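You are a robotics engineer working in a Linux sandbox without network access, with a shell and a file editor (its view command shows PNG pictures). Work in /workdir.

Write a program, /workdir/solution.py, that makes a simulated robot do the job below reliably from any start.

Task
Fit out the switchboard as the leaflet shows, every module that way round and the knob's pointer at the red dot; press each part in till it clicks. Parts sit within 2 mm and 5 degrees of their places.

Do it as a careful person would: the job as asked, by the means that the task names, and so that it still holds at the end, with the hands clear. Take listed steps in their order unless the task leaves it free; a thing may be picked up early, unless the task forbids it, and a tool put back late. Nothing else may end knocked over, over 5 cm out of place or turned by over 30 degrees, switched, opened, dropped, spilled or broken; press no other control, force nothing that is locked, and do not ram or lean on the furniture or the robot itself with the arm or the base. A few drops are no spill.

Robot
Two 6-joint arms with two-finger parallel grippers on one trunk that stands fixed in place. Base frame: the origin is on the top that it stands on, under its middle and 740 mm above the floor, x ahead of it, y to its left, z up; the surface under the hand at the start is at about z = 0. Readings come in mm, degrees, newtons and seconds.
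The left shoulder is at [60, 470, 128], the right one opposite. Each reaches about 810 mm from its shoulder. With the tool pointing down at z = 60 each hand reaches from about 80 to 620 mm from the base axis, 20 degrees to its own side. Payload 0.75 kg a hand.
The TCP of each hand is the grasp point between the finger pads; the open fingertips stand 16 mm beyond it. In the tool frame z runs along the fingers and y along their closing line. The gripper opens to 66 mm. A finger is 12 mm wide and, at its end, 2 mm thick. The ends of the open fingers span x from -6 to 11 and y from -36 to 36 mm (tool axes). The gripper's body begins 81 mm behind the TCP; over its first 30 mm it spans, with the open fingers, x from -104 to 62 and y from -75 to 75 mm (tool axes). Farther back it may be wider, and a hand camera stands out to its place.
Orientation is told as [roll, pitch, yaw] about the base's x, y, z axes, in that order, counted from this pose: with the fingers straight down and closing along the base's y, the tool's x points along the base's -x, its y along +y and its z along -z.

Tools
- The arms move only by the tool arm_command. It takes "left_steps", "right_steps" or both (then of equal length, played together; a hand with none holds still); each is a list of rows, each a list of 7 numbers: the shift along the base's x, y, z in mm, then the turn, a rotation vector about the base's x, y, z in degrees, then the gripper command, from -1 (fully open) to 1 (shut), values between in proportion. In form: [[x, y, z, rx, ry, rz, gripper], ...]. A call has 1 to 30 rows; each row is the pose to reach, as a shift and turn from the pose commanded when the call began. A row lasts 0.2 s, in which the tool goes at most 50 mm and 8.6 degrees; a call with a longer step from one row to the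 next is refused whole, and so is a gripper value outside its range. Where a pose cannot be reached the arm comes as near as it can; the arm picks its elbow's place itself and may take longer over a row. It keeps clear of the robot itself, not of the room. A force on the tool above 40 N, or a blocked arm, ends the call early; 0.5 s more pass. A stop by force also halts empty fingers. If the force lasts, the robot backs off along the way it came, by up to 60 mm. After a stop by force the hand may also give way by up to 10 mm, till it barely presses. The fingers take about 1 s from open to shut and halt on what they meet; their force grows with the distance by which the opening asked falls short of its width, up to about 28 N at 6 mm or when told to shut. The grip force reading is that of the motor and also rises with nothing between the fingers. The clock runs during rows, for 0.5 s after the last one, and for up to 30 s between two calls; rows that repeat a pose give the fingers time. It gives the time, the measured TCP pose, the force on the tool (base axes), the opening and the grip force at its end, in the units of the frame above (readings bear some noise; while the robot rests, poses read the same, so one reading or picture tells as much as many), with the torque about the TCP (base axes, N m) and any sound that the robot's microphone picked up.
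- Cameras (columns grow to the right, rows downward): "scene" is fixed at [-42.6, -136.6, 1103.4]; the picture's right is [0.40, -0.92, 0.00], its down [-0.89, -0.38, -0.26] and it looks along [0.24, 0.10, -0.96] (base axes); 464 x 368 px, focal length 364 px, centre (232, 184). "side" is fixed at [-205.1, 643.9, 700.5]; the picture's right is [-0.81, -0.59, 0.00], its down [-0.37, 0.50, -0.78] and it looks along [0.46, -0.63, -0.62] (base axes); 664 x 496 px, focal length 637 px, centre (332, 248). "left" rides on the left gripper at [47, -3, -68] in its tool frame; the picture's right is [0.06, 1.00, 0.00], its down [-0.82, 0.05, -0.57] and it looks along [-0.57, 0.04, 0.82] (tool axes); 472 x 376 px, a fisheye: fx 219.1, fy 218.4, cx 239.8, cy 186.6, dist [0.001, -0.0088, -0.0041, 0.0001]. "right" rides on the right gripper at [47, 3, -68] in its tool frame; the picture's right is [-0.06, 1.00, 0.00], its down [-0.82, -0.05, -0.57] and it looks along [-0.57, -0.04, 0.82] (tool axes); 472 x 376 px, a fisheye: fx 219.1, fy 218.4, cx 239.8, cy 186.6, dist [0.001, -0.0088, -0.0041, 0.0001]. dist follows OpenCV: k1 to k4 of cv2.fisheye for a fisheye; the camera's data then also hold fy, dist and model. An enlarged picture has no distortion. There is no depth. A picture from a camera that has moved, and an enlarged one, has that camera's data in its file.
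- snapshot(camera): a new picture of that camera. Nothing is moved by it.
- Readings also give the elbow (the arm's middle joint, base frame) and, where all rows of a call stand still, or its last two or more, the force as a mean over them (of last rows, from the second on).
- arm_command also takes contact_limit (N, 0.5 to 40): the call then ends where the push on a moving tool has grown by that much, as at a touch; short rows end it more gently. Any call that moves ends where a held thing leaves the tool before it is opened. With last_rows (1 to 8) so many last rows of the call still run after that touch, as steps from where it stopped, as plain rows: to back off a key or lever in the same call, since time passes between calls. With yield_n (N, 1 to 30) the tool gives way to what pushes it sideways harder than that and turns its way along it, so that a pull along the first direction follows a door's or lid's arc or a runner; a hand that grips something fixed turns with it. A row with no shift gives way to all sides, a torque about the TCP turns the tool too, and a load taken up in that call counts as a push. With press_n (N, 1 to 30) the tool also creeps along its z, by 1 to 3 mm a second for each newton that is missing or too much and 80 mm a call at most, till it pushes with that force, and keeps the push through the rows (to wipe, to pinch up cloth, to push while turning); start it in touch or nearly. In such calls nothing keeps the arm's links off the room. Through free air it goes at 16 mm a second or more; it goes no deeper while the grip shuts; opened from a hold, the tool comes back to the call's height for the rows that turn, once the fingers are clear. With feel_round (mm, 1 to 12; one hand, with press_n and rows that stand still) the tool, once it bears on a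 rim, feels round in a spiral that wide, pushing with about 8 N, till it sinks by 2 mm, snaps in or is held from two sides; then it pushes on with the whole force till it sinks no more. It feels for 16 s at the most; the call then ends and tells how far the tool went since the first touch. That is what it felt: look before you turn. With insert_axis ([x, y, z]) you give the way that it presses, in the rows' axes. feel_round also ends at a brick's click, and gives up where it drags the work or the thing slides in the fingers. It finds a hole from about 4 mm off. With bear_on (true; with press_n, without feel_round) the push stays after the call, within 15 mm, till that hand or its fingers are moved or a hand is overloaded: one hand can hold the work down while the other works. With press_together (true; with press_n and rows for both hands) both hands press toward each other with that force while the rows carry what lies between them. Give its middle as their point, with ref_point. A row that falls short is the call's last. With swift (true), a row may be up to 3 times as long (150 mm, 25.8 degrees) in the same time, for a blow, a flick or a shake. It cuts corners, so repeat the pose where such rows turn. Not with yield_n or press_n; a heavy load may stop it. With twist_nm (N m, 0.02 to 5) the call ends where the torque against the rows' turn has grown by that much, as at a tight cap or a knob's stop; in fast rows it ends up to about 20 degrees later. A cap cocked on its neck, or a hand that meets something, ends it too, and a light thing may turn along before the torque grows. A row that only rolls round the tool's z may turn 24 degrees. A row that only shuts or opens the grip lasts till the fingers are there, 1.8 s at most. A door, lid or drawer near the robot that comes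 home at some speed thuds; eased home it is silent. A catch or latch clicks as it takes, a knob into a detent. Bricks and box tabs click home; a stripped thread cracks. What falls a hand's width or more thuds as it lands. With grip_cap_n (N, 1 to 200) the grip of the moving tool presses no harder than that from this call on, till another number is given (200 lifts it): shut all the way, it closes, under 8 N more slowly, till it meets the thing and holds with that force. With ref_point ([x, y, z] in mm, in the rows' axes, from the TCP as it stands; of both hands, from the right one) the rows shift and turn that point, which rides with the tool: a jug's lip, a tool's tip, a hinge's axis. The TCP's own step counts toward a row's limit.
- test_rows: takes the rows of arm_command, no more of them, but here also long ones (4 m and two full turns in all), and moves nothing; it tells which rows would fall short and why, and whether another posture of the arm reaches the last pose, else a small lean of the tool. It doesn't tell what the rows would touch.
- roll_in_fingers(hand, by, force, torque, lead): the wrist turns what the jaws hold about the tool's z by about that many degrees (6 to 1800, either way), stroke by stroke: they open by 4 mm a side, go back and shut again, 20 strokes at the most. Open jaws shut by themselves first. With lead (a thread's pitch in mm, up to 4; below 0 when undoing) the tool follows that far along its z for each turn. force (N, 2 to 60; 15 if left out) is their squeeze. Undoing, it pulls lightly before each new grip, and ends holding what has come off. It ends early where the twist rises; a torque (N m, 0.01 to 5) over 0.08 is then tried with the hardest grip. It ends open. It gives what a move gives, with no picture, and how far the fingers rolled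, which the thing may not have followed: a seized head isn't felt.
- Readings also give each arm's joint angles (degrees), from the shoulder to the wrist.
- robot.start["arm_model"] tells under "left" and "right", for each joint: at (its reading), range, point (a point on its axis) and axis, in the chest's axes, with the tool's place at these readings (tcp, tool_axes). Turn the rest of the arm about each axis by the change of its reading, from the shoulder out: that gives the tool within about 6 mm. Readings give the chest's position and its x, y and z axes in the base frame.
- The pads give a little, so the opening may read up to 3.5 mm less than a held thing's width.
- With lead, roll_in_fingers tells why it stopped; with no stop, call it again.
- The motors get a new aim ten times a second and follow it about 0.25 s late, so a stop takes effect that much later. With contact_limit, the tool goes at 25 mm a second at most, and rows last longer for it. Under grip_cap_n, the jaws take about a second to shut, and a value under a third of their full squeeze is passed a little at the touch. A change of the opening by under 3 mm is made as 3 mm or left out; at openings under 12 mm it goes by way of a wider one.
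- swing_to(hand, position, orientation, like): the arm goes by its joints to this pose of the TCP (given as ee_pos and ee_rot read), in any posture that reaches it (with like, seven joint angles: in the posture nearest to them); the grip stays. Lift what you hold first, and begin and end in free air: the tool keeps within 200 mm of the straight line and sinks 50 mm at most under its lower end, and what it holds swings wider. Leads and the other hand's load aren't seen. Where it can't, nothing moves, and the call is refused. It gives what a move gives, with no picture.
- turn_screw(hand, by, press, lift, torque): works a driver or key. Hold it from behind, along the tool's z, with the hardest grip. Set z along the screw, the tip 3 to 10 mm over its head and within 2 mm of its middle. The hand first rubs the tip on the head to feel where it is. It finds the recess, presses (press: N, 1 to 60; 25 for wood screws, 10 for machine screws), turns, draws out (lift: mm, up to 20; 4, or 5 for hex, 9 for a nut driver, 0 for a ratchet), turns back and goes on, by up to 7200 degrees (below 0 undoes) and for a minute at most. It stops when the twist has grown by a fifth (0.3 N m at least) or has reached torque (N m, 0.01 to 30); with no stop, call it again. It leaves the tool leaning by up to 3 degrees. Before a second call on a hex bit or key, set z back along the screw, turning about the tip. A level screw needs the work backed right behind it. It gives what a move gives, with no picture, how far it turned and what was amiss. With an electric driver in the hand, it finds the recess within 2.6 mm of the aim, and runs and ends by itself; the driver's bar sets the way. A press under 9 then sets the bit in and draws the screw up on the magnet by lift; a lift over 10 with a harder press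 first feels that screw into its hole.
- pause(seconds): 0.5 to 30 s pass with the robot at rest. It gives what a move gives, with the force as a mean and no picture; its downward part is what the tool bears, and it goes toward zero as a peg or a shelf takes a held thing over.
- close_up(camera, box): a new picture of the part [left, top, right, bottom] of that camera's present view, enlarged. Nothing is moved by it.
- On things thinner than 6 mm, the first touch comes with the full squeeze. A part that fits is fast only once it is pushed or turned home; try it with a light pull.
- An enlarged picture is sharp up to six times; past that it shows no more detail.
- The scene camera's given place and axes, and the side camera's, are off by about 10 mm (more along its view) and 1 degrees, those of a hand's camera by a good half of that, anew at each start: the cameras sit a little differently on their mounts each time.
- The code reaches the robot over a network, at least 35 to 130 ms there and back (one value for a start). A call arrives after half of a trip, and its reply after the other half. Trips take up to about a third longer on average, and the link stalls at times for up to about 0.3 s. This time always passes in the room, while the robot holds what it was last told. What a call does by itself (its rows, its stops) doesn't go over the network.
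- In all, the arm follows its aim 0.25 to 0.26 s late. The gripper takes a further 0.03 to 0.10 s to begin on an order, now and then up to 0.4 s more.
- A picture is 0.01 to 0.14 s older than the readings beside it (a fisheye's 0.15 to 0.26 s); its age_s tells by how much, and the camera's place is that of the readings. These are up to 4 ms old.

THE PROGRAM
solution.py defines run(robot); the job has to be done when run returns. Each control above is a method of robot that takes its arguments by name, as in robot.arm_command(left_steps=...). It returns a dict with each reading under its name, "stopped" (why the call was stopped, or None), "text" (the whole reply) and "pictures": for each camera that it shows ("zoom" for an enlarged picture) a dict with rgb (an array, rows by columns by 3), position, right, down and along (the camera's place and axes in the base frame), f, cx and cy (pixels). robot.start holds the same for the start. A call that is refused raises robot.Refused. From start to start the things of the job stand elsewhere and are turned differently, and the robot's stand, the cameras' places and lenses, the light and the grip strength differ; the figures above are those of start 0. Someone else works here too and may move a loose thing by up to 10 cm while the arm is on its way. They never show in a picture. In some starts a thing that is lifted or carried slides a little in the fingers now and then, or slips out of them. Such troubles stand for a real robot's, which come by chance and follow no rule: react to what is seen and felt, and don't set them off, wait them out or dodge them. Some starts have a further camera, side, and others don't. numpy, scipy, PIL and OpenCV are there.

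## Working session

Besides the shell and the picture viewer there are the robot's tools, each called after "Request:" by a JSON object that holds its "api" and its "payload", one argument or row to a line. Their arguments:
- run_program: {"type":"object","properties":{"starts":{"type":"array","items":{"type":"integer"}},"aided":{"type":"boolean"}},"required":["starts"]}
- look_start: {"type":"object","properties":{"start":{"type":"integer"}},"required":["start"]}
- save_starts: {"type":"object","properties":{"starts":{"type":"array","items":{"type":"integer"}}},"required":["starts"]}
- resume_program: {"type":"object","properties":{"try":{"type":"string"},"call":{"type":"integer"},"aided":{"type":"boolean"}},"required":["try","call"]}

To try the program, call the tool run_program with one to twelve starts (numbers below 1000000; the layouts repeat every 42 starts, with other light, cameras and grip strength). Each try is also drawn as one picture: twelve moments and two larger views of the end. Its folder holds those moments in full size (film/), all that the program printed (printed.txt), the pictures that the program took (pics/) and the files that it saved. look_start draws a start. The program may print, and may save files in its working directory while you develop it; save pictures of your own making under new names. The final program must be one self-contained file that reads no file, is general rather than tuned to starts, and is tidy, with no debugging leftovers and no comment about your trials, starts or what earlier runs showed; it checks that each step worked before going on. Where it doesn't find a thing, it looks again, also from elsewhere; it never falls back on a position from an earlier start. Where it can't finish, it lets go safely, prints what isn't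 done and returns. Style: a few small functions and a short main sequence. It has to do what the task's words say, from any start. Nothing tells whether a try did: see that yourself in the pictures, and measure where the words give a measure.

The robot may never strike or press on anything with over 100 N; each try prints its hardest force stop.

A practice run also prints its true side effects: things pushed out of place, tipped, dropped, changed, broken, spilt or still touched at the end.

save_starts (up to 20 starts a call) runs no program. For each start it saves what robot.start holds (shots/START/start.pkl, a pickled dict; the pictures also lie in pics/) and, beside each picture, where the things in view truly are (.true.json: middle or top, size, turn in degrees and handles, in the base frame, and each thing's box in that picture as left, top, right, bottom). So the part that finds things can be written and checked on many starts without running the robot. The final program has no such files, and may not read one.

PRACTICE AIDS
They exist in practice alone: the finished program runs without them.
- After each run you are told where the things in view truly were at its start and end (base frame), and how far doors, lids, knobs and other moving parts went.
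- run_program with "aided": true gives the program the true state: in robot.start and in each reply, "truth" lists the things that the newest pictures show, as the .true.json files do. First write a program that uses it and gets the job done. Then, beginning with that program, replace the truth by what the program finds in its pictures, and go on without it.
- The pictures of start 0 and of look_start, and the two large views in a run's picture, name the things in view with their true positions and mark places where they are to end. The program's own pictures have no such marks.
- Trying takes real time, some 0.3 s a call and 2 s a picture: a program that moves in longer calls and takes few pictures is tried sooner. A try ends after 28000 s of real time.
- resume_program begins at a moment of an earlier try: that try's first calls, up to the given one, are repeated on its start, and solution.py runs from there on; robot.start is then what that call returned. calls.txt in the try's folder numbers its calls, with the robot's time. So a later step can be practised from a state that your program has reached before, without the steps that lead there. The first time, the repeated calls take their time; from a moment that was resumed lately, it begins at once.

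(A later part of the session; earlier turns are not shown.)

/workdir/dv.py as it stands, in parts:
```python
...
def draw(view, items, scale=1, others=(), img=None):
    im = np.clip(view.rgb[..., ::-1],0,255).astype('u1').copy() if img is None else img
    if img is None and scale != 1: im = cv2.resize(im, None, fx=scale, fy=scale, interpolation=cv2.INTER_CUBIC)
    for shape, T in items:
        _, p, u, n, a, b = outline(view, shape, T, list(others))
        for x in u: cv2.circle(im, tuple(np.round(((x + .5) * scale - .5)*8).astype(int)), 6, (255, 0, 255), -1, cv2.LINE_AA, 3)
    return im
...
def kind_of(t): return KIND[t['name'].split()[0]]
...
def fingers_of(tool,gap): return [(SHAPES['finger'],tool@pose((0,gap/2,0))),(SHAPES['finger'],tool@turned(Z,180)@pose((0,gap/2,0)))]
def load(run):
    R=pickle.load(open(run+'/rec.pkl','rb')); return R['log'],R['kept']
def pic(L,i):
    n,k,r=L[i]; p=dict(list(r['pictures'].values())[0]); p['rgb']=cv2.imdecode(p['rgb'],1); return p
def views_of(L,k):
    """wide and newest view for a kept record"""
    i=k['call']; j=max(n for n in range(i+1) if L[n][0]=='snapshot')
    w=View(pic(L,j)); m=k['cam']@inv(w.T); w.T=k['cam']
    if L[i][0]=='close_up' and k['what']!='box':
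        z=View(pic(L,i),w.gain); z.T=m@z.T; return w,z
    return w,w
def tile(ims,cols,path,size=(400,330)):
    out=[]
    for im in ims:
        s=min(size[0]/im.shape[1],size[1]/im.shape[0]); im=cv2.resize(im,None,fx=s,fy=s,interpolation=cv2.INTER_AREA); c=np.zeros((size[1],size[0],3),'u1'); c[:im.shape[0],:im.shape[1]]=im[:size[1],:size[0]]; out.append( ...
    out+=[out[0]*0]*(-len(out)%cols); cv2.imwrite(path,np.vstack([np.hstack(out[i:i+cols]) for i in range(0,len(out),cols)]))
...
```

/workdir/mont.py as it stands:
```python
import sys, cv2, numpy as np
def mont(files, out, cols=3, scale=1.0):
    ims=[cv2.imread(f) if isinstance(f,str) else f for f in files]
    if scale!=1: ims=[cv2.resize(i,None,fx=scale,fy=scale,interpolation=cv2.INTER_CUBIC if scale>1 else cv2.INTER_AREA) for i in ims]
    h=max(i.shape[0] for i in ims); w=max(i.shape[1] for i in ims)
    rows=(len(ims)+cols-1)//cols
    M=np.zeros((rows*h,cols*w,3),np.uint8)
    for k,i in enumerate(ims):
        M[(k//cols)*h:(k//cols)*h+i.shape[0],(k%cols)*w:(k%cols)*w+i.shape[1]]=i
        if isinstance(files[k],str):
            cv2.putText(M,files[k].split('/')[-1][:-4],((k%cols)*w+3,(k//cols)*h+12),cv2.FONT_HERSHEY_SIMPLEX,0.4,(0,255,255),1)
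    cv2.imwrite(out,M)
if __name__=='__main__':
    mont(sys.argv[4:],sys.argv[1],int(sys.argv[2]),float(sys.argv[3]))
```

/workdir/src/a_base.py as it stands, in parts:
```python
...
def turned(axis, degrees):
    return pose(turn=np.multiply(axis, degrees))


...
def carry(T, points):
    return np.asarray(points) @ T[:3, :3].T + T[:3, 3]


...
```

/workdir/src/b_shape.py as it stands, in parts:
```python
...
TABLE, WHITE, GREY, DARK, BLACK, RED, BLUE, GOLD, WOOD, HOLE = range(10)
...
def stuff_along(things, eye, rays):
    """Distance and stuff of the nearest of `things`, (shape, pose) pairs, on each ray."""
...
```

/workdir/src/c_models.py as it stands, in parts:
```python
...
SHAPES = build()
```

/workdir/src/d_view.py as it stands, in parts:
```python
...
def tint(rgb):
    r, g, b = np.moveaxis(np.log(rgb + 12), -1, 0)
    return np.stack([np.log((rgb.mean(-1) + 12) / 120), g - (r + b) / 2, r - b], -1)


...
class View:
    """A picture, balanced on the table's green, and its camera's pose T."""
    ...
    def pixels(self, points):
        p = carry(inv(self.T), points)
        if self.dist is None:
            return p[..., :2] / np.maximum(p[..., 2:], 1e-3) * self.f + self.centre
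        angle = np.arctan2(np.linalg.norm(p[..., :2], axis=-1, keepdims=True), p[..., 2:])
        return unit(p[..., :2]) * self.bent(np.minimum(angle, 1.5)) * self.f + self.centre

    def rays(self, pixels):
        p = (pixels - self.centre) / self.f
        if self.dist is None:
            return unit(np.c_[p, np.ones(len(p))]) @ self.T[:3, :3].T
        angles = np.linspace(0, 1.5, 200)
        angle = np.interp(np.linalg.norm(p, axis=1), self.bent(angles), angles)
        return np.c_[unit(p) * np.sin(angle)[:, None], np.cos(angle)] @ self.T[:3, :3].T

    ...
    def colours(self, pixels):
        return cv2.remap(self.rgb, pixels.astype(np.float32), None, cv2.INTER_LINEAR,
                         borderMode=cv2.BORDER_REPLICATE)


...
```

```bash
cd /workdir; cat src/j_handle.py; cat rec.py
```

```text
# ---------------------------------------------------------------- handling a part

def inspect(job, arm, part):
    """Look closely at a part that should lie under the hand."""
    arm.look()
    corners, others = carry(part.T, SHAPES[part.kind].corners), arm.fingers() + job.things(part)
    if part.kind == 'frame':
        kind, (T, share) = 'frame', lock([arm.wide], SHAPES['frame'], part.T, others, ANY_WAY, 0.85)
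    else:
        view = arm.zoom(corners, 14)
        kind, T, share = recognise(view, [(part.kind, part.T)], others, 14, ON_TABLE if corners[:, 2].min() < 15 else ANY_WAY)
        if share < 0.55:
            note('  poor', kind, share)  #dev
            anyhow = recognise(view, lying(SMALL, corners.mean(0) * [1, 1, 0], 6), others, 14, ON_TABLE)
            kind, T, share = max((kind, T, share), anyhow, key=lambda found: found[2])
    note('  inspect', kind, round(float(share), 2), step(part.T, T))  #dev
    keep(what='inspect', kind=kind, T=T, share=share, cam=arm.wide.T, tool=arm.T, gap=arm.gap, side=arm.name)  #dev
    if share < 0.5:
        job.parts.remove(part)
        raise Miss('it is not where it was')
    part.kind, part.T, wanted = kind, T, part.kind
    if kind != wanted:
        raise Miss('it is another part')


def take(job, part, place):
    """Pick a part up; gives the arm and, if it can't go straight to its place, where to stand it."""
    for looks in range(5):
        arm, grasp, width, stop = route(job, part, job.box @ place)
        hover = raised(part.T @ grasp, HOVER)
        if looks and (apart(arm.T, hover) < [25, 12]).all():
            break
        park(job, arm)
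        arm.opening = opening_for(width)
        travel(job, arm, hover)
        inspect(job, arm, part)
    else:
        raise Miss('no steady view of it')
    T, arm.opening = part.T @ grasp, opening_for(width)
    top = carry(part.T, SHAPES[part.kind].corners)[:, 2].max() - carry(T, 16 * Z)[2]
    arm.line(raised(T, min(HOVER - 8, top + 10)))
    arm.line(raised(T, min(HOVER - 14, top + 4)))
    if not arm.line(T, contact_limit=18):
        raise Miss('the hand met something on the way down')
    note('  down', step(T, arm.T))  #dev
    for _ in range(2):
        if apart(arm.T, T)[0] > 1.6:
            arm.line(T)
            note('  down', step(T, arm.T))  #dev
    arm.grip(0)
    note('  gap', arm.gap, width)  #dev
    if abs(arm.gap + 1 - width) > 3.5:
        arm.grip(opening_for(width))
        raise Miss('it is not gripped well')
    arm.part, arm.hold, arm.width = part, inv(arm.T) @ part.T, arm.gap
    job.parts.remove(part)
    job.bare |= np.uint8(norm(GRID - part.T[:2, 3]) < 45 * (part.kind != 'frame'))
    arm.line(raised(arm.T, HOVER))
    return arm, stop


def check_hold(job, arm):
    """See how the part sits in the fingers; False if that can't be made out."""
    shape, spread = SHAPES[arm.part.kind], (3, 3, 3, 1, 1, 5) if arm.part.kind == 'knob' else (3, 3, 3, 5, 5, 5)
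    if arm.gap < arm.width - 8:
        raise Miss('it has slipped out')
    view, was, others = arm.look(), arm.T @ arm.hold, arm.fingers() + job.things()
    if arm.part.kind != 'frame':
        view = arm.zoom(carry(was, shape.corners), 8)
    T, share = lock([view], shape, was, others, spread, 0.75, 5, (14, 8, 5, 3, 3))
    if share < 0.6:
        note('  poor hold', share)  #dev
        slid, better = lock([view], shape, was, others, (10, 10, 10, 25, 25, 25), 0.75, 25)
        T, share = (slid, better) if better > share + 0.05 else (T, share)
    note('  hold', round(float(share), 2), step(arm.hold, inv(arm.T) @ T))  #dev
    keep(what='hold', kind=arm.part.kind, T=T, share=share, cam=arm.wide.T, tool=arm.T, gap=arm.gap, side=arm.name)  #dev
    if share < 0.4:
        return False
    arm.hold, arm.part.T = inv(arm.T) @ T, T
    if (apart(was, T) > [10, 12]).any():
        raise Miss('it has slid in the fingers')
    return True


def check_box(job, arm):
    """Find the box in the hand's newest picture."""
    others = arm.fingers() + [(SHAPES[p.kind], p.T) for p in job.parts + [arm.part] if p]
    box, share = lock([arm.wide], job.board, job.box, others, (3, 3, 3, 1, 1, 1), 0.8, 5, (8, 5, 3, 3))
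    note('  box', round(float(share), 2), step(job.box, box))  #dev
    keep(what='box', T=box, share=share, cam=arm.wide.T, tool=arm.T, gap=arm.gap, side=arm.name)  #dev
    if share < 0.55:
        raise Miss('the box is not where it was')
    job.box = levelled(box)
    return box


def let_go(job, arm):
    arm.part.T = arm.T @ arm.hold
    job.parts.append(arm.part)
    job.last, arm.part = arm.part, None
    arm.grip(opening_for(arm.width + 1))


def put_down(job, arm, T):
    """Stand the part on the table."""
    travel(job, arm, raised(T @ inv(arm.hold), HOVER))
    check_hold(job, arm)
    tool = T @ inv(arm.hold)
    arm.line(raised(tool, HOVER - 8))
    if not arm.line(raised(tool, 4), contact_limit=20):
        job.bare[norm(GRID - T[:2, 3]) < 50] = 0
        raise Miss('the spot is taken')
    arm.line(raised(tool, -2))
    note('  put', step(tool, arm.T), arm.reply[arm.name + '_force'])  #dev
    let_go(job, arm)
    job.last.T = T
    arm.line(raised(arm.T, HOVER))


def line_up(job, arm, place, entry):
    """Bring the part by sight to just over its place; gives the pose of that place."""
    foot = SHAPES[arm.part.kind].corners * [1, 1, 0]
    for gap in (16, 10, 6, 4, 2.5, 12, 7, 4, 2.5, 12, 7, 4, 2.5, None):
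        if not check_hold(job, arm):
            raise Miss('it is not seen in the hand')
        goal = check_box(job, arm) @ place
        off = carry(inv(goal) @ arm.part.T, foot) - foot
        aside, askew = norm(off[:, :2]).max(), abs(step(goal, arm.part.T)[5])
        note('  off', step(SAME, inv(goal) @ arm.part.T), aside.round(2))  #dev
        if off[:, 2].max() < entry + 8 and aside < (0.9 if gap else 2) and askew < 2:
            return goal
        if gap:
            arm.line(raised(goal @ inv(arm.hold), entry + min(gap, off[:, 2].min() - entry - 1 if gap < 12 else gap)))
    raise Miss('it is not lined up')


def insert(job, arm, place):
    """Lower the part into its place until it is guided there; gives the pose of that place."""
    entry = dict(knob=11.4, frame=9.5).get(arm.part.kind, G['bh'])
    travel(job, arm, raised(job.box @ place @ inv(arm.hold), HOVER))
    for _ in range(3):
        goal = line_up(job, arm, place, entry)
        tool = goal @ inv(arm.hold)
        for depth, least, push in ((8, 3, 0), (min(15, entry), 5, 2)):
            arm.line(raised(tool, entry - depth), push=push)
            note('  in', step(SAME, inv(goal) @ arm.T @ arm.hold), arm.reply[arm.name + '_force'], arm.snaps)  #dev
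            if arm.T[2, 3] - tool[2, 3] > entry - least:
                break
        else:
            return goal
        arm.line(raised(tool, entry + 22))
    raise Miss('it does not go in')


def press(arm, kind, spot, snaps):
    """Press on a part with the fingertips, harder and harder, until it snaps."""
    opening, top = dict(regulator=(20, G['ch']), knob=(0, 17), frame=(51.5, 8)).get(kind, (0, G['ch'] + 1))
    slant = np.degrees(np.arcsin(np.clip((inv(spot) @ arm.T)[0, 2], -1, 1)))
    facing = min((spot @ turned(Y, -slant) @ turned(Z, a) @ DOWN for a in (0, 180)), key=lambda T: apart(T, arm.T)[1])
    tool = (arm.T if kind == 'knob' else facing).copy()
    tool[:3, 3] = carry(spot, top * Z) - 16 * tool[:3, 2]
    arm.line(raised(arm.T, max(1, tool[2, 3] + 26 - arm.T[2, 3])))
    arm.grip(opening)
    for height in (18, 12):
        arm.line(raised(tool, height))
    for push in range(4, 62, 4):
        free = arm.line(raised(tool, max(-1, arm.T[2, 3] - tool[2, 3] - 4)), push=push)
        note('  press', push, step(tool, arm.T)[:3], arm.reply[arm.name + '_force'], arm.snaps - snaps)  #dev
        if arm.snaps > snaps or arm.load > 34 or not free or arm.T[2, 3] < tool[2, 3] - 4:
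            break
    arm.line(raised(tool, 30))


def misplaced(job, arm, part, place):
    """How far the hand's camera sees a part from its place, in mm and degrees."""
    arm.grip(66)
    view, shape = arm.look(), SHAPES[part.kind]
    box = check_box(job, arm)
    goal, others = box @ place, arm.fingers() + [(job.board, box)]
    if part.kind != 'frame':
        view = arm.zoom(carry(goal, shape.corners), 8)
    part.T, share = lock([view], shape, goal, others, (2, 2, 5, 4, 4, 4), 0.75, 6, (14, 8, 5, 3, 3))
    note('  seated', round(float(share), 2), step(SAME, inv(goal) @ part.T))  #dev
    keep(what='seated', kind=part.kind, T=part.T, goal=goal, share=share, cam=arm.wide.T, tool=arm.T, gap=arm.gap, side=arm.name)  #dev
    return apart(goal, part.T) if share > 0.4 else np.full(2, np.inf)


def press_home(job, arm, place):
    """Put the held part in and press on its middle, then on its ends, until it snaps; True if it is seen seated."""
    part, snaps = arm.part, arm.snaps
    goal = insert(job, arm, place)
    let_go(job, arm)
    aside = dict(frame=70 * X, knob=0 * X, regulator=0 * X).get(part.kind, 12 * Y)
    for shift in (0, 1, -1, 0):
        press(arm, part.kind, goal @ pose(shift * aside), snaps)
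        try:
            off = misplaced(job, arm, part, place)
        except Miss:
            off = np.full(2, np.inf)
        if arm.snaps > snaps:
            break
        if (off > 12).any():
            raise Miss('it is not in its place')
        goal = job.box @ place
    note('FITTED', part.kind, arm.snaps - snaps, arm.reply['time'])  #dev
    job.parts.remove(part)
    job.board = Shape(*job.board.pieces, *[p.moved(place) for p in SHAPES[part.kind].pieces])
    if arm.snaps == snaps or (off > [3, 5]).any():
        print('Not sure that it is home:', part.kind)


# ---------------------------------------------------------------- the job

def advance(job, kind, place):
    """Make one move toward having a part of the kind at its place; True once it is there."""
    arm = next((arm for arm in job.arms if arm.part), None)
    if arm:
        regrip = not check_hold(job, arm) or job.misses % 3 == 2
        stop = route(job, arm.part, job.box @ place, arm, regrip)[3]
    else:
        if not any(p.kind == kind for p in job.parts):
            search(job, kind)
        parts = sorted((p for p in job.parts if p.kind == kind), key=lambda p: (p is not job.last, -p.T[1, 3]))
        arm, stop = take(job, parts[job.misses // 2 % len(parts)], place)
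    if stop is None:
        press_home(job, arm, place)
    else:
        put_down(job, arm, stop)
    return stop is None


def get_clear(job):
    """Lift the hands out of the work and park them."""
    for arm in job.arms:
        if arm.part:
            arm.grip(0)
        if arm.part and arm.gap < arm.width - 8:
            arm.part = None
            arm.grip(66)
        if arm.T[2, 3] < 120:
            arm.line(raised(arm.T, 40))
    park(job)


def look_anew(job):
    get_clear(job)
    refind_box(job)
    survey(job, job.scene, 6)


def set_up(job):
    get_clear(job)
    find_box(job)
    calibrate(job)
    survey(job, job.scene)
    return True


def finish(job):
    """Stand down what a hand still holds, and park."""
    get_clear(job)
    for arm in job.arms:
        if arm.part:
            put_down(job, arm, route(job, arm.part, job.box @ job.todo[0][1], arm, True)[3])
    park(job)
    return True


def persist(job, move, mend=None):
    """Make the move until it tells that it is through, mending things after each miss; False if it never does."""
    job.misses, missed = 0, False
    for _ in range(30):
        try:
            if missed and mend:
                mend(job)
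            missed = False
            if move(job):
                return True
        except (Miss, job.robot.Refused) as miss:
            note('MISS', miss)  #dev
            job.misses, missed = job.misses + 1, True
            if job.misses > 9:
                break
    return False


def run(robot):
    job = Job(robot)
    if persist(job, set_up):
        order = [kind for kind, _ in STEPS]
        job.todo.sort(key=lambda item: (order.index(item[0]), -(job.box @ item[1])[1, 3]))
        while job.todo and persist(job, lambda job: advance(job, *job.todo[0]), look_anew):
            job.todo.pop(0)
    persist(job, finish)
    if job.todo:
        print('Not done:', ', '.join(kind for kind, _ in job.todo))


# ---- dev only: record every call
import pickle, time, traceback
np.set_printoptions(precision=2, suppress=True, linewidth=200)
class Rec:
    def __init__(s, robot):
        s.r=robot; s.start=robot.start; s.Refused=robot.Refused; s.log=[('start',{},robot.start)]
    def __getattr__(s, name):
        f=getattr(s.r,name)
        def call(**kw):
            r=f(**kw); r2=dict(r); r2['pictures']={k:{**p,'rgb':cv2.imencode('.png',p['rgb'])[1]} for k,p in r['pictures'].items()}; s.log.append((name,kw,r2)); return r
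        return call
NOTES=[]; KEPT=[]; REC=[None]
def note(*a):
    line=f'{len(REC[0].log)-1 if REC[0] else 0:4d} '+' '.join(f'{x:.2f}' if isinstance(x,(float,np.floating)) else str(x) for x in a); NOTES.append(line)
    if not REC[0]: print(line)
def keep(**k): KEPT.append(dict(call=len(REC[0].log)-1 if REC[0] else 0,**k))
_run=run
def run(robot):
    REC[0]=r=Rec(robot); t=time.time(); c=time.process_time()
    try: _run(r)
    except Exception: NOTES.append(traceback.format_exc()); print(NOTES[-1][-600:])
    finally:
        open('notes.txt','w').write('\n'.join(NOTES)+'\n'); pickle.dump(dict(log=r.log,kept=KEPT),open('rec.pkl','wb'))
        print('real',round(time.time()-t),'cpu',round(time.process_time()-c),'fitted',sum('FITTED' in n for n in NOTES),'misses',sum('MISS' in n for n in NOTES))
```

```bash
cd /workdir; cat dv.py; echo ------; cat replay.py; echo ------; cat t19.py; echo -----; cat mkset.py; echo -----; cat a7.py; echo ----; ls runs
```

```text
# dev helpers: load the sources into one namespace
import glob, pickle, json, sys, time
for _f in sorted(glob.glob('/workdir/src/*.py')): exec(compile(open(_f).read(), _f, 'exec'))
from mont import mont
def note(*a): print(*[f"{x:.2f}" if isinstance(x,(float,np.floating)) else x for x in a])
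def keep(**k): pass
np.set_printoptions(precision=2, suppress=True, linewidth=170)
def draw(view, items, scale=1, others=(), img=None):
    im = np.clip(view.rgb[..., ::-1],0,255).astype('u1').copy() if img is None else img
    if img is None and scale != 1: im = cv2.resize(im, None, fx=scale, fy=scale, interpolation=cv2.INTER_CUBIC)
    for shape, T in items:
        _, p, u, n, a, b = outline(view, shape, T, list(others))
        for x in u: cv2.circle(im, tuple(np.round(((x + .5) * scale - .5)*8).astype(int)), 6, (255, 0, 255), -1, cv2.LINE_AA, 3)
    return im
KIND={'light':'light','bell':'bell','power':'power','socket':'socket','fuse':'fuse','fan':'regulator','regulator':'knob','cover':'frame','switch':'box'}
def kind_of(t): return KIND[t['name'].split()[0]]
def true_poses(t):
    k=kind_of(t); c=np.array(t['centre']); R=turned(Z,t['yaw'])
    if k=='box': return [pose([c[0],c[1],40])@R@pose((0,-11,0))]
    h=t['size'][2]/2
    if t['tilt']>45: return [pose(c)@R@turned(Y,s*t['tilt'])@pose((0,0,-h)) for s in (1,-1)]
    return [pose(c)@R@pose((0,0,-h))]
def tool_of(e):
    T=np.eye(4); T[:3,:3]=e['R']; T[:3,3]=e['p']; return T
from scipy.spatial import cKDTree
def bundle(obs, names, iters=3, reach=4, verbose=True):
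    """obs: list of dict(views, kind, T, others, sigma[, subs]); refines G[names] and the poses."""
    for it in range(iters):
        S0=build(); SS=[]
        for n in names:
            G[n]+=0.02; SS.append(build()); G[n]-=0.02
        kinds={o['kind'] for o in obs}|{k for o in obs for k,_ in o.get('subs',[])}
        maps={}
        for k in kinds:
            key=lambda r: np.c_[r[:,:3],(r[:,6:9]+r[:,9:12])*2]
            maps[k]=[S[k].rims[cKDTree(key(S[k].rims)).query(key(S0[k].rims))[1]]-S0[k].rims for S in SS]
        H=np.diag([1/25.]*len(names)); g=np.zeros(len(names)); res=[]
        for o in obs:
            subs=o.get('subs',[(o['kind'],np.eye(4))]); rows=[]
            for rep in range(2):
              rows=[]
              for i,(k,P) in enumerate(subs):
                T=o['T']@P; oth=list(o['others'])+[(S0[kk],o['T']@PP) for j,(kk,PP) in enumerate(subs) if j!=i]
                for v in o['views']:
                    idx,p,u,n,a,b=outline(v,S0[k],T,oth)
                    if 'keep' in o:
                        m=o['keep'](p); idx,p,u,n,a,b=[x[m] for x in (idx,p,u,n,a,b)]
                    if len(p)<3: continue
                    off,c=edges(v,u,n,a,b,reach)
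                    f=lambda TT,pp: ((v.pixels(carry(TT@P,pp))-u)*n).sum(1)
                    Jp=np.stack([f(stepped(o['T'],0.01*d),p)/0.01 for d in np.eye(6)],1)
                    r=S0[k].rims[idx]; outv=(p-r[:,:3])/np.maximum(r[:,12:],1e-9)
                    Js=np.stack([f(o['T'],p+m[idx,:3]+outv*m[idx,12:])/0.02 for m in maps[k]],1) if rep else np.zeros((len(p),len(names)))
                    rows.append(np.c_[Jp,Js,-off,c])
              if not rows: break
              A=np.vstack(rows); J=A[:,:-2]; r=A[:,-2]; w=A[:,-1]/(1+(r/(reach/3))**2)**2
              HH=J.T@(J*w[:,None]); gg=J.T@(w*r); HH[:6,:6]+=np.diag(np.array(o['sigma'],float)**-2)
              if 'T0' in o: gg[:6]+=step(o['T0'],o['T'])*np.array(o['sigma'],float)**-2
              o['T']=stepped(o['T'],-np.linalg.solve(HH[:6,:6],gg[:6]))
            if not rows: continue
            K=np.linalg.solve(HH[:6,:6],HH[:6,6:]); H+=HH[6:,6:]-HH[6:,:6]@K; g+=gg[6:]-K.T@gg[:6]
            res.append(np.median(np.abs(r[A[:,-1]>0.1])) if (A[:,-1]>0.1).any() else 9)
        d=-np.linalg.solve(H,g)
        for n,x in zip(names,d): G[n]+=x
        if verbose: print('res',np.round(np.median(res),3),' '.join(f'{n}={G[n]:.2f}' for n in names))
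    print('sd',' '.join(f'{n}={s:.2f}' for n,s in zip(names,np.sqrt(np.diag(np.linalg.inv(H))))))
    SHAPES.update(build())
def fingers_of(tool,gap): return [(SHAPES['finger'],tool@pose((0,gap/2,0))),(SHAPES['finger'],tool@turned(Z,180)@pose((0,gap/2,0)))]
def load(run):
    R=pickle.load(open(run+'/rec.pkl','rb')); return R['log'],R['kept']
def pic(L,i):
    n,k,r=L[i]; p=dict(list(r['pictures'].values())[0]); p['rgb']=cv2.imdecode(p['rgb'],1); return p
def views_of(L,k):
    """wide and newest view for a kept record"""
    i=k['call']; j=max(n for n in range(i+1) if L[n][0]=='snapshot')
    w=View(pic(L,j)); m=k['cam']@inv(w.T); w.T=k['cam']
    if L[i][0]=='close_up' and k['what']!='box':
        z=View(pic(L,i),w.gain); z.T=m@z.T; return w,z
    return w,w
def tile(ims,cols,path,size=(400,330)):
    out=[]
    for im in ims:
        s=min(size[0]/im.shape[1],size[1]/im.shape[0]); im=cv2.resize(im,None,fx=s,fy=s,interpolation=cv2.INTER_AREA); c=np.zeros((size[1],size[0],3),'u1'); c[:im.shape[0],:im.shape[1]]=im[:size[1],:size[0]]; out.append(c)
    out+=[out[0]*0]*(-len(out)%cols); cv2.imwrite(path,np.vstack([np.hstack(out[i:i+cols]) for i in range(0,len(out),cols)]))
class Fake:
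    def __init__(s,st): s.start=st
def state(run,call):
    L,K=load('runs/'+run); S=[s for s in pickle.load(open(f'runs/{run}/states.pkl','rb')) if s['call']==call][-1]
    job=Job(Fake(L[0][2])); job.box,job.leaflet,job.bare,job.todo=S['box'],S['leaflet'],S['bare'],S['todo']; job.parts=[Part(k,T) for k,T in S['parts']]; job.scene.mend=S['mend']
    for k,p in [(k,p) for k,ps in STEPS for p in ps]:
        if not any(np.allclose(p,q) for _,q in job.todo): job.board=Shape(*job.board.pieces,*[x.moved(p) for x in SHAPES[k].pieces])
    for a,s in zip(job.arms,S['arms']): a.q,a.T,a.offsets,a.mount,a.hold,a.gap=s['q'],s['T'],s['offsets'],s['mount'],s['hold'],s['gap']
    return job,L,K
def truth_at(L,call):
    th={}
    for n,k,r in L[:call+1]:
        if n=='start' or k.get('camera')=='scene' and n=='snapshot': th=r.get('truth') or th
    return th
------
"""replay.py run : run the recorded program against its recorded replies; pickle the job's state at each MISS"""
import sys, pickle, cv2, numpy as np, os, copy
run=sys.argv[1]; L=pickle.load(open(f'runs/{run}/rec.pkl','rb'))['log']
src=open(f'runs/{run}/solution.py' if os.path.exists(f'runs/{run}/solution.py') else 'solution.py').read().split('# ---- dev only')[0]
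N={}; exec(src,N); states=[]; J=[None]
class End(Exception): pass
class R:
    start=L[0][2]; i=0
    class Refused(Exception): pass
    def __getattr__(s,name):
        def call(**kw):
            R.i+=1
            if R.i>=len(L) or R.i>int(sys.argv[2]): raise End()
            n,k,r=L[R.i]
            if n!=name: print('diverged at',R.i,n,name); raise End()
            r=dict(r); r['pictures']={c:{**p,'rgb':cv2.imdecode(p['rgb'],1)} for c,p in r['pictures'].items()}; return r
        return call
def snap(why):
    j=J[0]; states.append(dict(call=R.i,why=why,box=j.box,leaflet=j.leaflet,bare=j.bare.copy(),parts=[(p.kind,p.T) for p in j.parts],todo=list(j.todo),mend=j.scene.mend,
      arms=[dict(q=a.q,T=a.T,offsets=a.offsets,mount=a.mount,hold=a.hold,part=a.part and a.part.kind,gap=a.gap) for a in j.arms]))
def note(*a):
    if a[0] in('MISS','FITTED'): snap(' '.join(map(str,a)))
N['note']=note; N['keep']=lambda **k:None
init=N['Job'].__init__
def init2(s,r): init(s,r); J[0]=s
N['Job'].__init__=init2
try: N['run'](R())
except End: pass
pickle.dump(states,open(f'runs/{run}/states.pkl','wb')); print(run,[(s['call'],s['why'][:14]) for s in states if 'MISS' in s['why']])
------
from dv import *
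D=pickle.load(open('/tmp/insp.pkl','rb'))[int(sys.argv[1])::2]; bad=0; sh=[]; t0=time.time(); dice=np.random.default_rng(0)
for d in D:
    z=d['z']; z.rgb=np.float32(z.rgb); k=d['k']; t=d['t']; oth=fingers_of(k['tool'],k['gap'])
    m=carry(k['T'],SHAPES[k['kind']].middle)
    oth+=[(SHAPES[kind_of(x)],true_poses(x)[0]) for x in d['all'] if kind_of(x)=='box']
    if sys.argv[2]=='scratch': kind,T,share=recognise(z,lying(SMALL,m*[1,1,0],6),oth,14,ON_TABLE)
    else: kind,T,share=recognise(z,[(k['kind'],stepped(k['T'],dice.normal(0,[3,3,2,1,1,4])))],oth,14,ON_TABLE)
    m=carry(T,SHAPES[kind].middle)
    if t is None: print(d['run'],d['call'],'empty',kind,round(share,2)); continue
    dy=(heading(T[:3,0])-t['yaw']+180)%360-180 if t['tilt']<20 else 0
    ok=kind==kind_of(t) and norm(m-t['centre'])<8 and abs(lean(T[:3,2])-t['tilt'])<5 and abs(dy)<5
    sh.append(share)
    if not ok or share<0.6: print(d['run'],d['call'],'OK ' if ok else 'BAD',kind,kind_of(t),(m-t['centre']).round(),round(lean(T[:3,2])),t['tilt'],round(dy),round(share,2))
print(len(D),'share',np.percentile(sh,[5,25,50]),'time',(time.time()-t0)/len(D))
-----
# dataset of hand-camera looks at loose parts, with the truth
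from dv import *
D=[]
for f in sorted(glob.glob('runs/01[2-9]*/rec.pkl')+glob.glob('runs/02*/rec.pkl')):
    run=f.split('/')[1]; L,K=load('runs/'+run)
    for k in K:
        if k.get('what')!='inspect' or k['kind']=='frame': continue
        tr=L[k['call']][2].get('truth') or []; m=carry(k['T'],SHAPES[k['kind']].middle)
        near=[t for t in tr if norm(t['centre']-m)<30]
        j=max(n for n in range(k['call']+1) if L[n][0]=='snapshot')
        w,z=views_of(L,k); z.rgb=np.float16(z.rgb); w.rgb=np.float16(w.rgb)
        D.append(dict(run=run,call=k['call'],k=k,w=w,z=z,t=near[0] if near else None,all=L[j][2].get('truth') or []))
pickle.dump(D,open('/tmp/insp.pkl','wb')); print(len(D))
-----
from dv import *
ims=[]
for a in sys.argv[1:]:
    run,calls=a.split(':'); L,K=load('runs/'+run)
    for c in map(int,calls.split(',')):
        k=[k for k in K if k['call']==c and (k['what']!='box' or c<0)][0]; w,z=views_of(L,k)
        im=draw(z,[(SHAPES[k['kind']],k['T'])],others=fingers_of(k['tool'],k['gap'])); cv2.putText(im,f"{c} {k['what']} {k['share']:.2f}",(5,25),0,0.9,(0,255,255),2); ims.append(im)
tile(ims,4,'v/a7.png')
----
002_start1
005_start0
006_start0
007_start21
007_start24
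007_start8
008_start21
008_start24
008_start8
009_start23
010_start2
010_start23
011_start8
012_start8
013_start1
013_start2
014_start2
014_start3
014_start8
015_start2
016_start2
016_start5
017_start42
017_start43
017_start45
017_start46
017_start47
017_start48
017_start51
017_start60
```

View /workdir/start0/pics/000_scene.png

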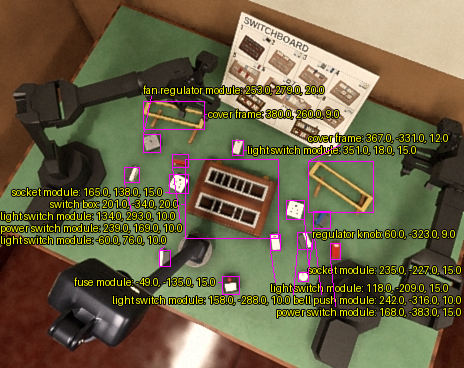

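```bash
cd /workdir; cat > a27.py <<'EOF'
from dv import *
ims=[]
for r in ('017_start42','017_start47','017_start51','017_start60'):
    L,K=load('runs/'+r); k=[k for k in K if k['what']=='leaflet'][0]; w,z=views_of(L,dict(k,cam=k['cam']))
    z=View(pic(L,k['call'])); z.T=k['cam']
    P=k['T']@turned(Y,30); ys,zs=np.meshgrid(np.linspace(215,-215,860),np.linspace(300,-3,606))
    pts=carry(P,np.stack([0*ys,ys,zs],-1)); im=z.colours(z.pixels(pts)); ims.append(np.clip(im[...,::-1]*0.85,0,255).astype('u1'))
tile(ims,2,'v/leaf.png',(860,606))
EOF
python3 a27.py
```

```text
(no output)
```

View /workdir/v/leaf.png

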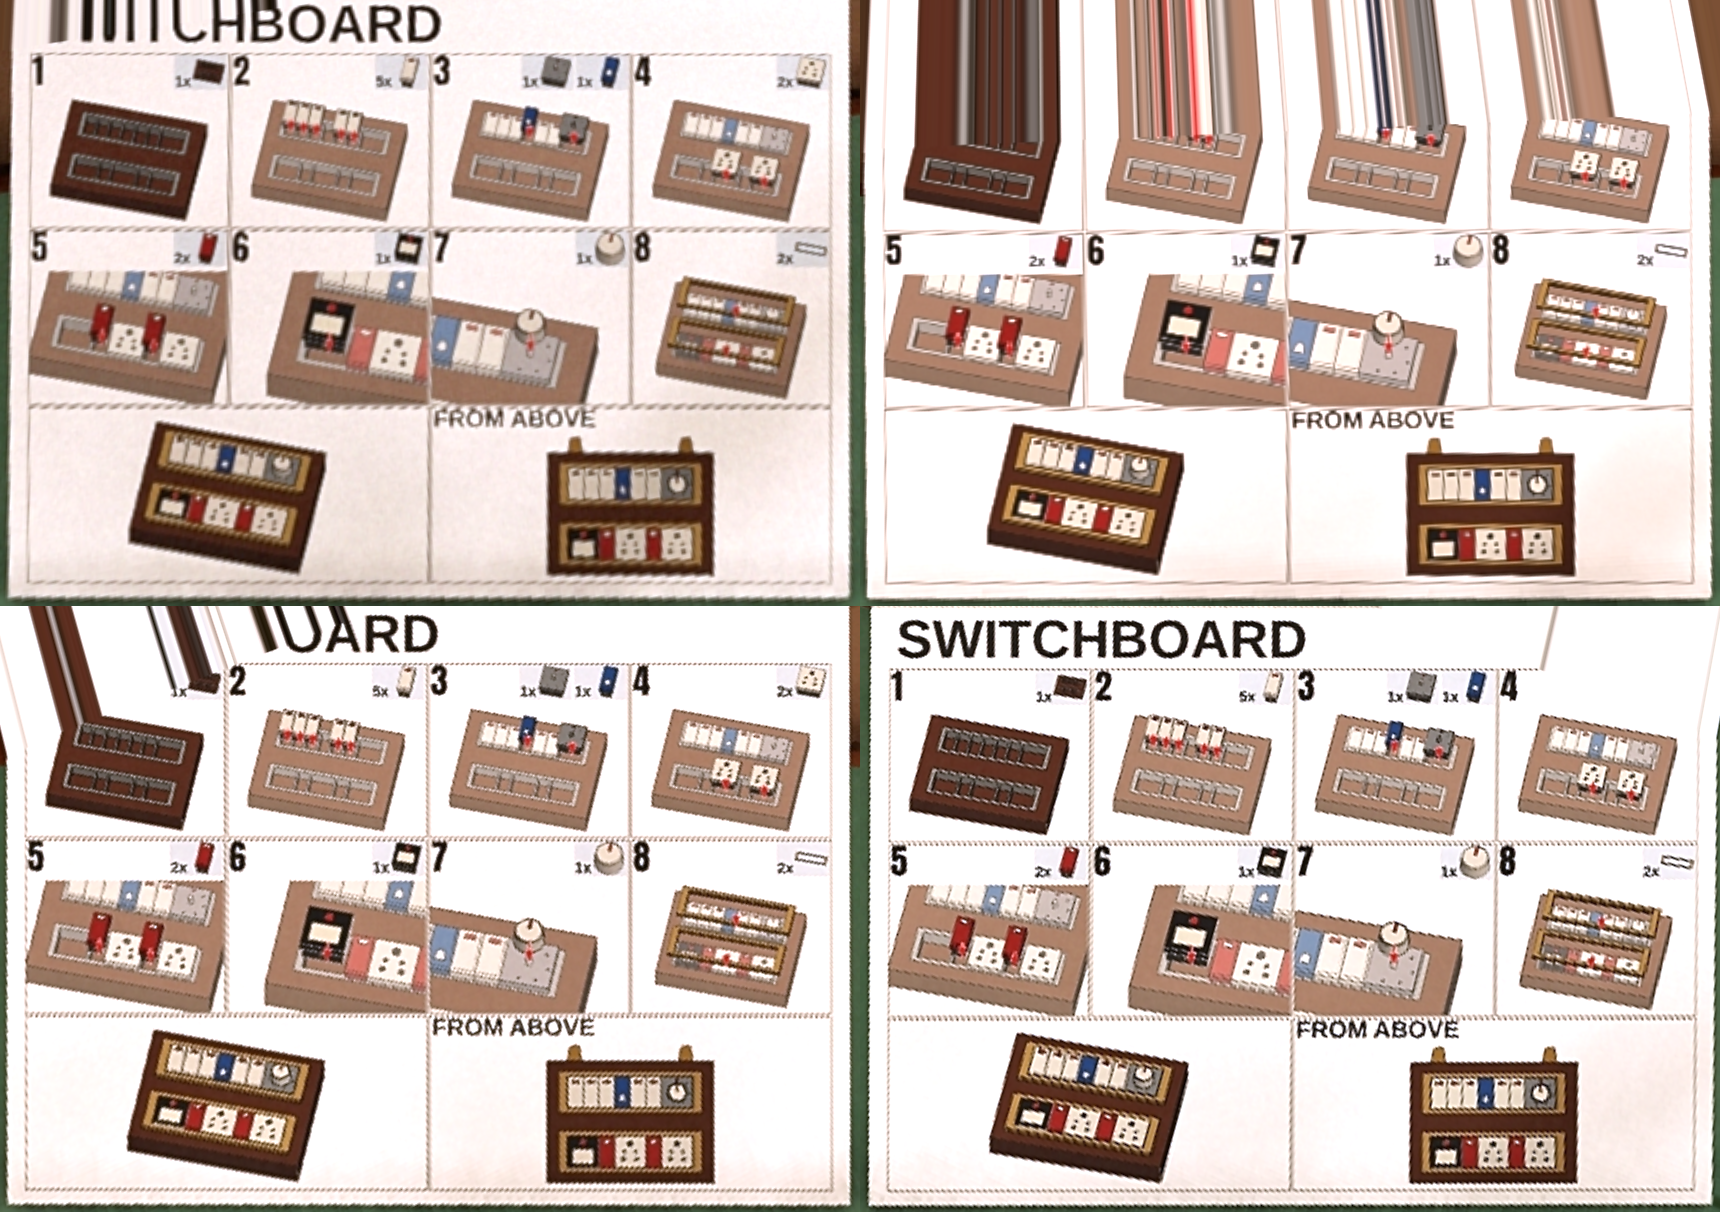

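```bash
cd /workdir; ls /tmp/insp.pkl || python3 mkset.py; cat > a28.py <<'EOF'
from dv import *
D=pickle.load(open('/tmp/insp.pkl','rb')); ims=[]
for d in D:
    t=d['t']
    if t is None or kind_of(t)!='regulator': continue
    z=d['z']; z.rgb=np.float32(z.rgb); k=d['k']
    im=draw(z,[(SHAPES[k['kind']],k['T'])],others=fingers_of(k['tool'],k['gap'])); cv2.putText(im,f"{d['run'][-4:]} {d['call']} {k['kind']} {k['share']:.2f}",(5,25),0,0.9,(0,255,255),2); ims.append(im)
print(len(ims)); tile(ims[:16],4,'v/a7.png',(420,360))
EOF
python3 a28.py
```

```text
/tmp/insp.pkl
17
```

View /workdir/v/a7.png

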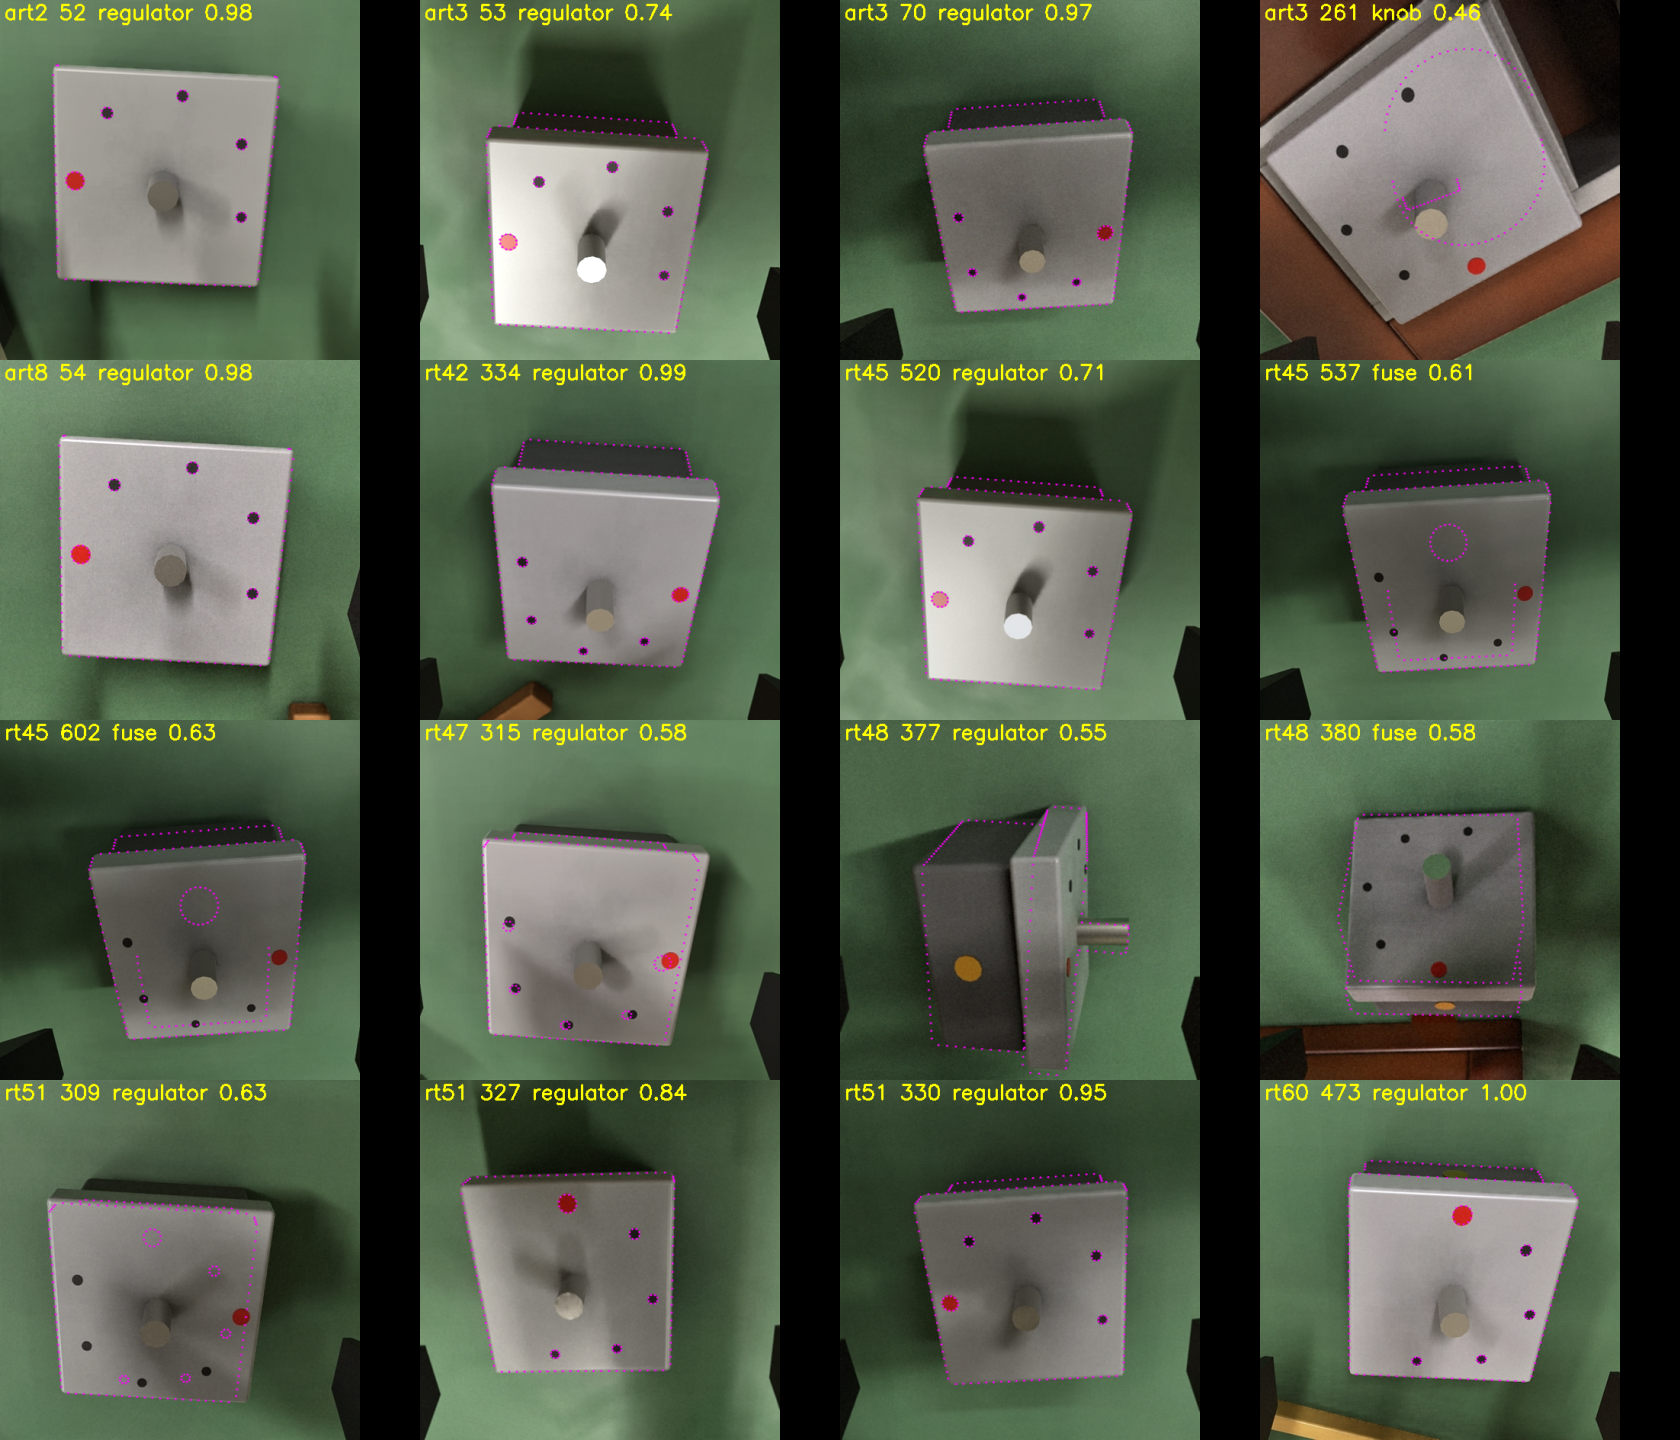

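```bash
cd /workdir; cat > a29.py <<'EOF'
from dv import *
rows=[]; dice=np.random.default_rng(0)
for f in sorted(glob.glob('runs/01[4-9]*/rec.pkl')):
    run=f.split('/')[1]; L,K=load('runs/'+run)
    for k in K:
        if k['what'] not in('inspect','hold','seated','box') or k['share']<0.8: continue
        if k['what'] in('hold','box') and dice.random()>0.2: continue
        w,z=views_of(L,k); kind=k.get('kind','box')
        g=np.stack(np.meshgrid(np.arange(0,z.size[0],4),np.arange(0,z.size[1],4)),-1).astype(float)
        st=stuff_along([(SHAPES[kind],k['T'])]+fingers_of(k['tool'],k['gap']),z.T[:3,3],z.rays(g.reshape(-1,2)))[1].reshape(g.shape[:2])
        t=tint(z.colours(g)); green=(np.abs(t[...,1]-0.26)<0.1)&(np.abs(t[...,2]-0.05)<0.2)&(st==0)
        loc=np.median(t[green][:,0]) if green.mean()>0.1 else np.nan
        for s in np.unique(st):
            m=cv2.erode(np.uint8(st==s),np.ones((3,3)))>0
            if s==0: m=green
            if k['what']=='box' and s not in (GREY,WOOD,HOLE): continue
            if m.sum()>2:
                v=t[m][dice.integers(0,m.sum(),12)]
                rows+=[(k['what'],kind,s,*x,loc) for x in v]
pickle.dump(rows,open('/tmp/col.pkl','wb'))
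names='TABLE WHITE GREY DARK BLACK RED BLUE GOLD WOOD HOLE'.split()
for what in ('inspect','hold','seated','box'):
  for s in range(10):
    A=np.array([r[3:] for r in rows if r[0]==what and r[2]==s])
    if len(A)<30: continue
    p=lambda x: np.nanpercentile(x,[3,50,97])
    print(f'{what:8s}{names[s]:6s}{len(A):5d} b',p(A[:,0]),'g',p(A[:,1]),'w',p(A[:,2]),*(('| b-loc',p(A[:,0]-A[:,3]),'sd',[round(float(np.nanstd(A[:,0]-c*A[:,3])),2) for c in (0,.5,1)]) if what=='inspect' else ()))
EOF
python3 a29.py
```

```text
inspect TABLE  1032 b [-0.87 -0.18  0.18] g [0.2  0.27 0.31] w [0.01 0.05 0.13] | b-loc [-0.67 -0.    0.29] sd [0.29, 0.27, 0.27]
inspect WHITE   888 b [-0.11  0.57  0.88] g [-0.01  0.02  0.1 ] w [0.02 0.12 0.24] | b-loc [0.05 0.76 1.01] sd [0.24, 0.23, 0.24]
inspect GREY     84 b [-0.18  0.26  0.45] g [-0.02  0.01  0.05] w [0.02 0.06 0.11] | b-loc [0.16 0.47 0.72] sd [0.21, 0.16, 0.14]
inspect DARK    828 b [-1.22 -0.74 -0.02] g [-0.03  0.05  0.14] w [0.01 0.08 0.24] | b-loc [-0.98 -0.53  0.03] sd [0.37, 0.34, 0.33]
inspect BLACK   840 b [-1.8  -1.28  0.05] g [-0.02  0.1   0.31] w [0.02 0.16 0.75] | b-loc [-1.67 -1.06  0.16] sd [0.54, 0.53, 0.52]
inspect RED     732 b [-1.06 -0.37 -0.04] g [-0.68 -0.58 -0.22] w [1.08 1.57 1.84] | b-loc [-0.97 -0.16  0.14] sd [0.29, 0.29, 0.3]
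inspect BLUE     60 b [-0.74 -0.16  0.57] g [-0.08 -0.    0.13] w [-1.1  -0.95 -0.32] | b-loc [-0.62  0.06  0.69] sd [0.35, 0.35, 0.35]
inspect GOLD     48 b [-0.89  0.39  0.58] g [0.15 0.2  0.35] w [0.65 0.77 1.34] | b-loc [-0.88  0.39  0.6 ] sd [0.39, 0.39, 0.39]
hold    TABLE   840 b [-0.95 -0.22  0.12] g [0.19 0.27 0.32] w [0.01 0.06 0.23]
hold    WHITE   900 b [-0.23  0.34  0.74] g [-0.01  0.02  0.09] w [0.08 0.16 0.3 ]
hold    GREY     60 b [-0.61 -0.24  0.18] g [-0.03  0.    0.04] w [0.02 0.1  0.18]
hold    DARK    900 b [-1.39 -0.84 -0.36] g [-0.04  0.02  0.1 ] w [0.05 0.15 0.33]
hold    BLACK  1032 b [-2.02 -1.29 -0.15] g [-0.08  0.02  0.24] w [0.01 0.21 0.69]
hold    RED     732 b [-1.08 -0.55 -0.11] g [-0.71 -0.56 -0.35] w [0.93 1.5  1.8 ]
hold    BLUE     60 b [-1.01 -0.6  -0.09] g [-0.1  -0.03  0.01] w [-1.37 -0.94 -0.43]
hold    GOLD     72 b [-0.7   0.16  0.49] g [0.12 0.17 0.22] w [0.69 0.86 1.16]
seated  TABLE   204 b [-2.15 -0.59  0.1 ] g [0.16 0.27 0.3 ] w [-0.    0.1   0.24]
seated  WHITE   624 b [-0.01  0.56  0.9 ] g [-0.01  0.02  0.08] w [0.04 0.13 0.24]
seated  GREY     84 b [-0.23  0.14  0.44] g [-0.03  0.    0.03] w [0.02 0.07 0.14]
seated  DARK    648 b [-0.87  0.13  0.7 ] g [-0.03  0.01  0.08] w [0.06 0.12 0.29]
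seated  BLACK   204 b [-1.71 -1.04  0.01] g [-0.04  0.01  0.09] w [0.05 0.14 0.34]
seated  RED     576 b [-0.68 -0.35  0.09] g [-0.69 -0.59 -0.35] w [0.9  1.59 1.79]
seated  BLUE     36 b [-0.95 -0.44  0.45] g [-0.08 -0.01  0.03] w [-1.21 -1.06  0.18]
seated  GOLD     36 b [-0.16  0.38  0.53] g [0.01 0.16 0.27] w [0.25 0.76 1.04]
box     GREY   1740 b [-0.62  0.38  0.81] g [-0.03  0.01  0.08] w [-0.    0.08  0.25]
box     WOOD   1740 b [-1.13 -0.3   0.56] g [-0.12 -0.05  0.06] w [0.07 0.68 1.06]
box     HOLE   1740 b [-2.1  -0.68  0.8 ] g [-0.23  0.    0.09] w [0.   0.18 0.85]
```

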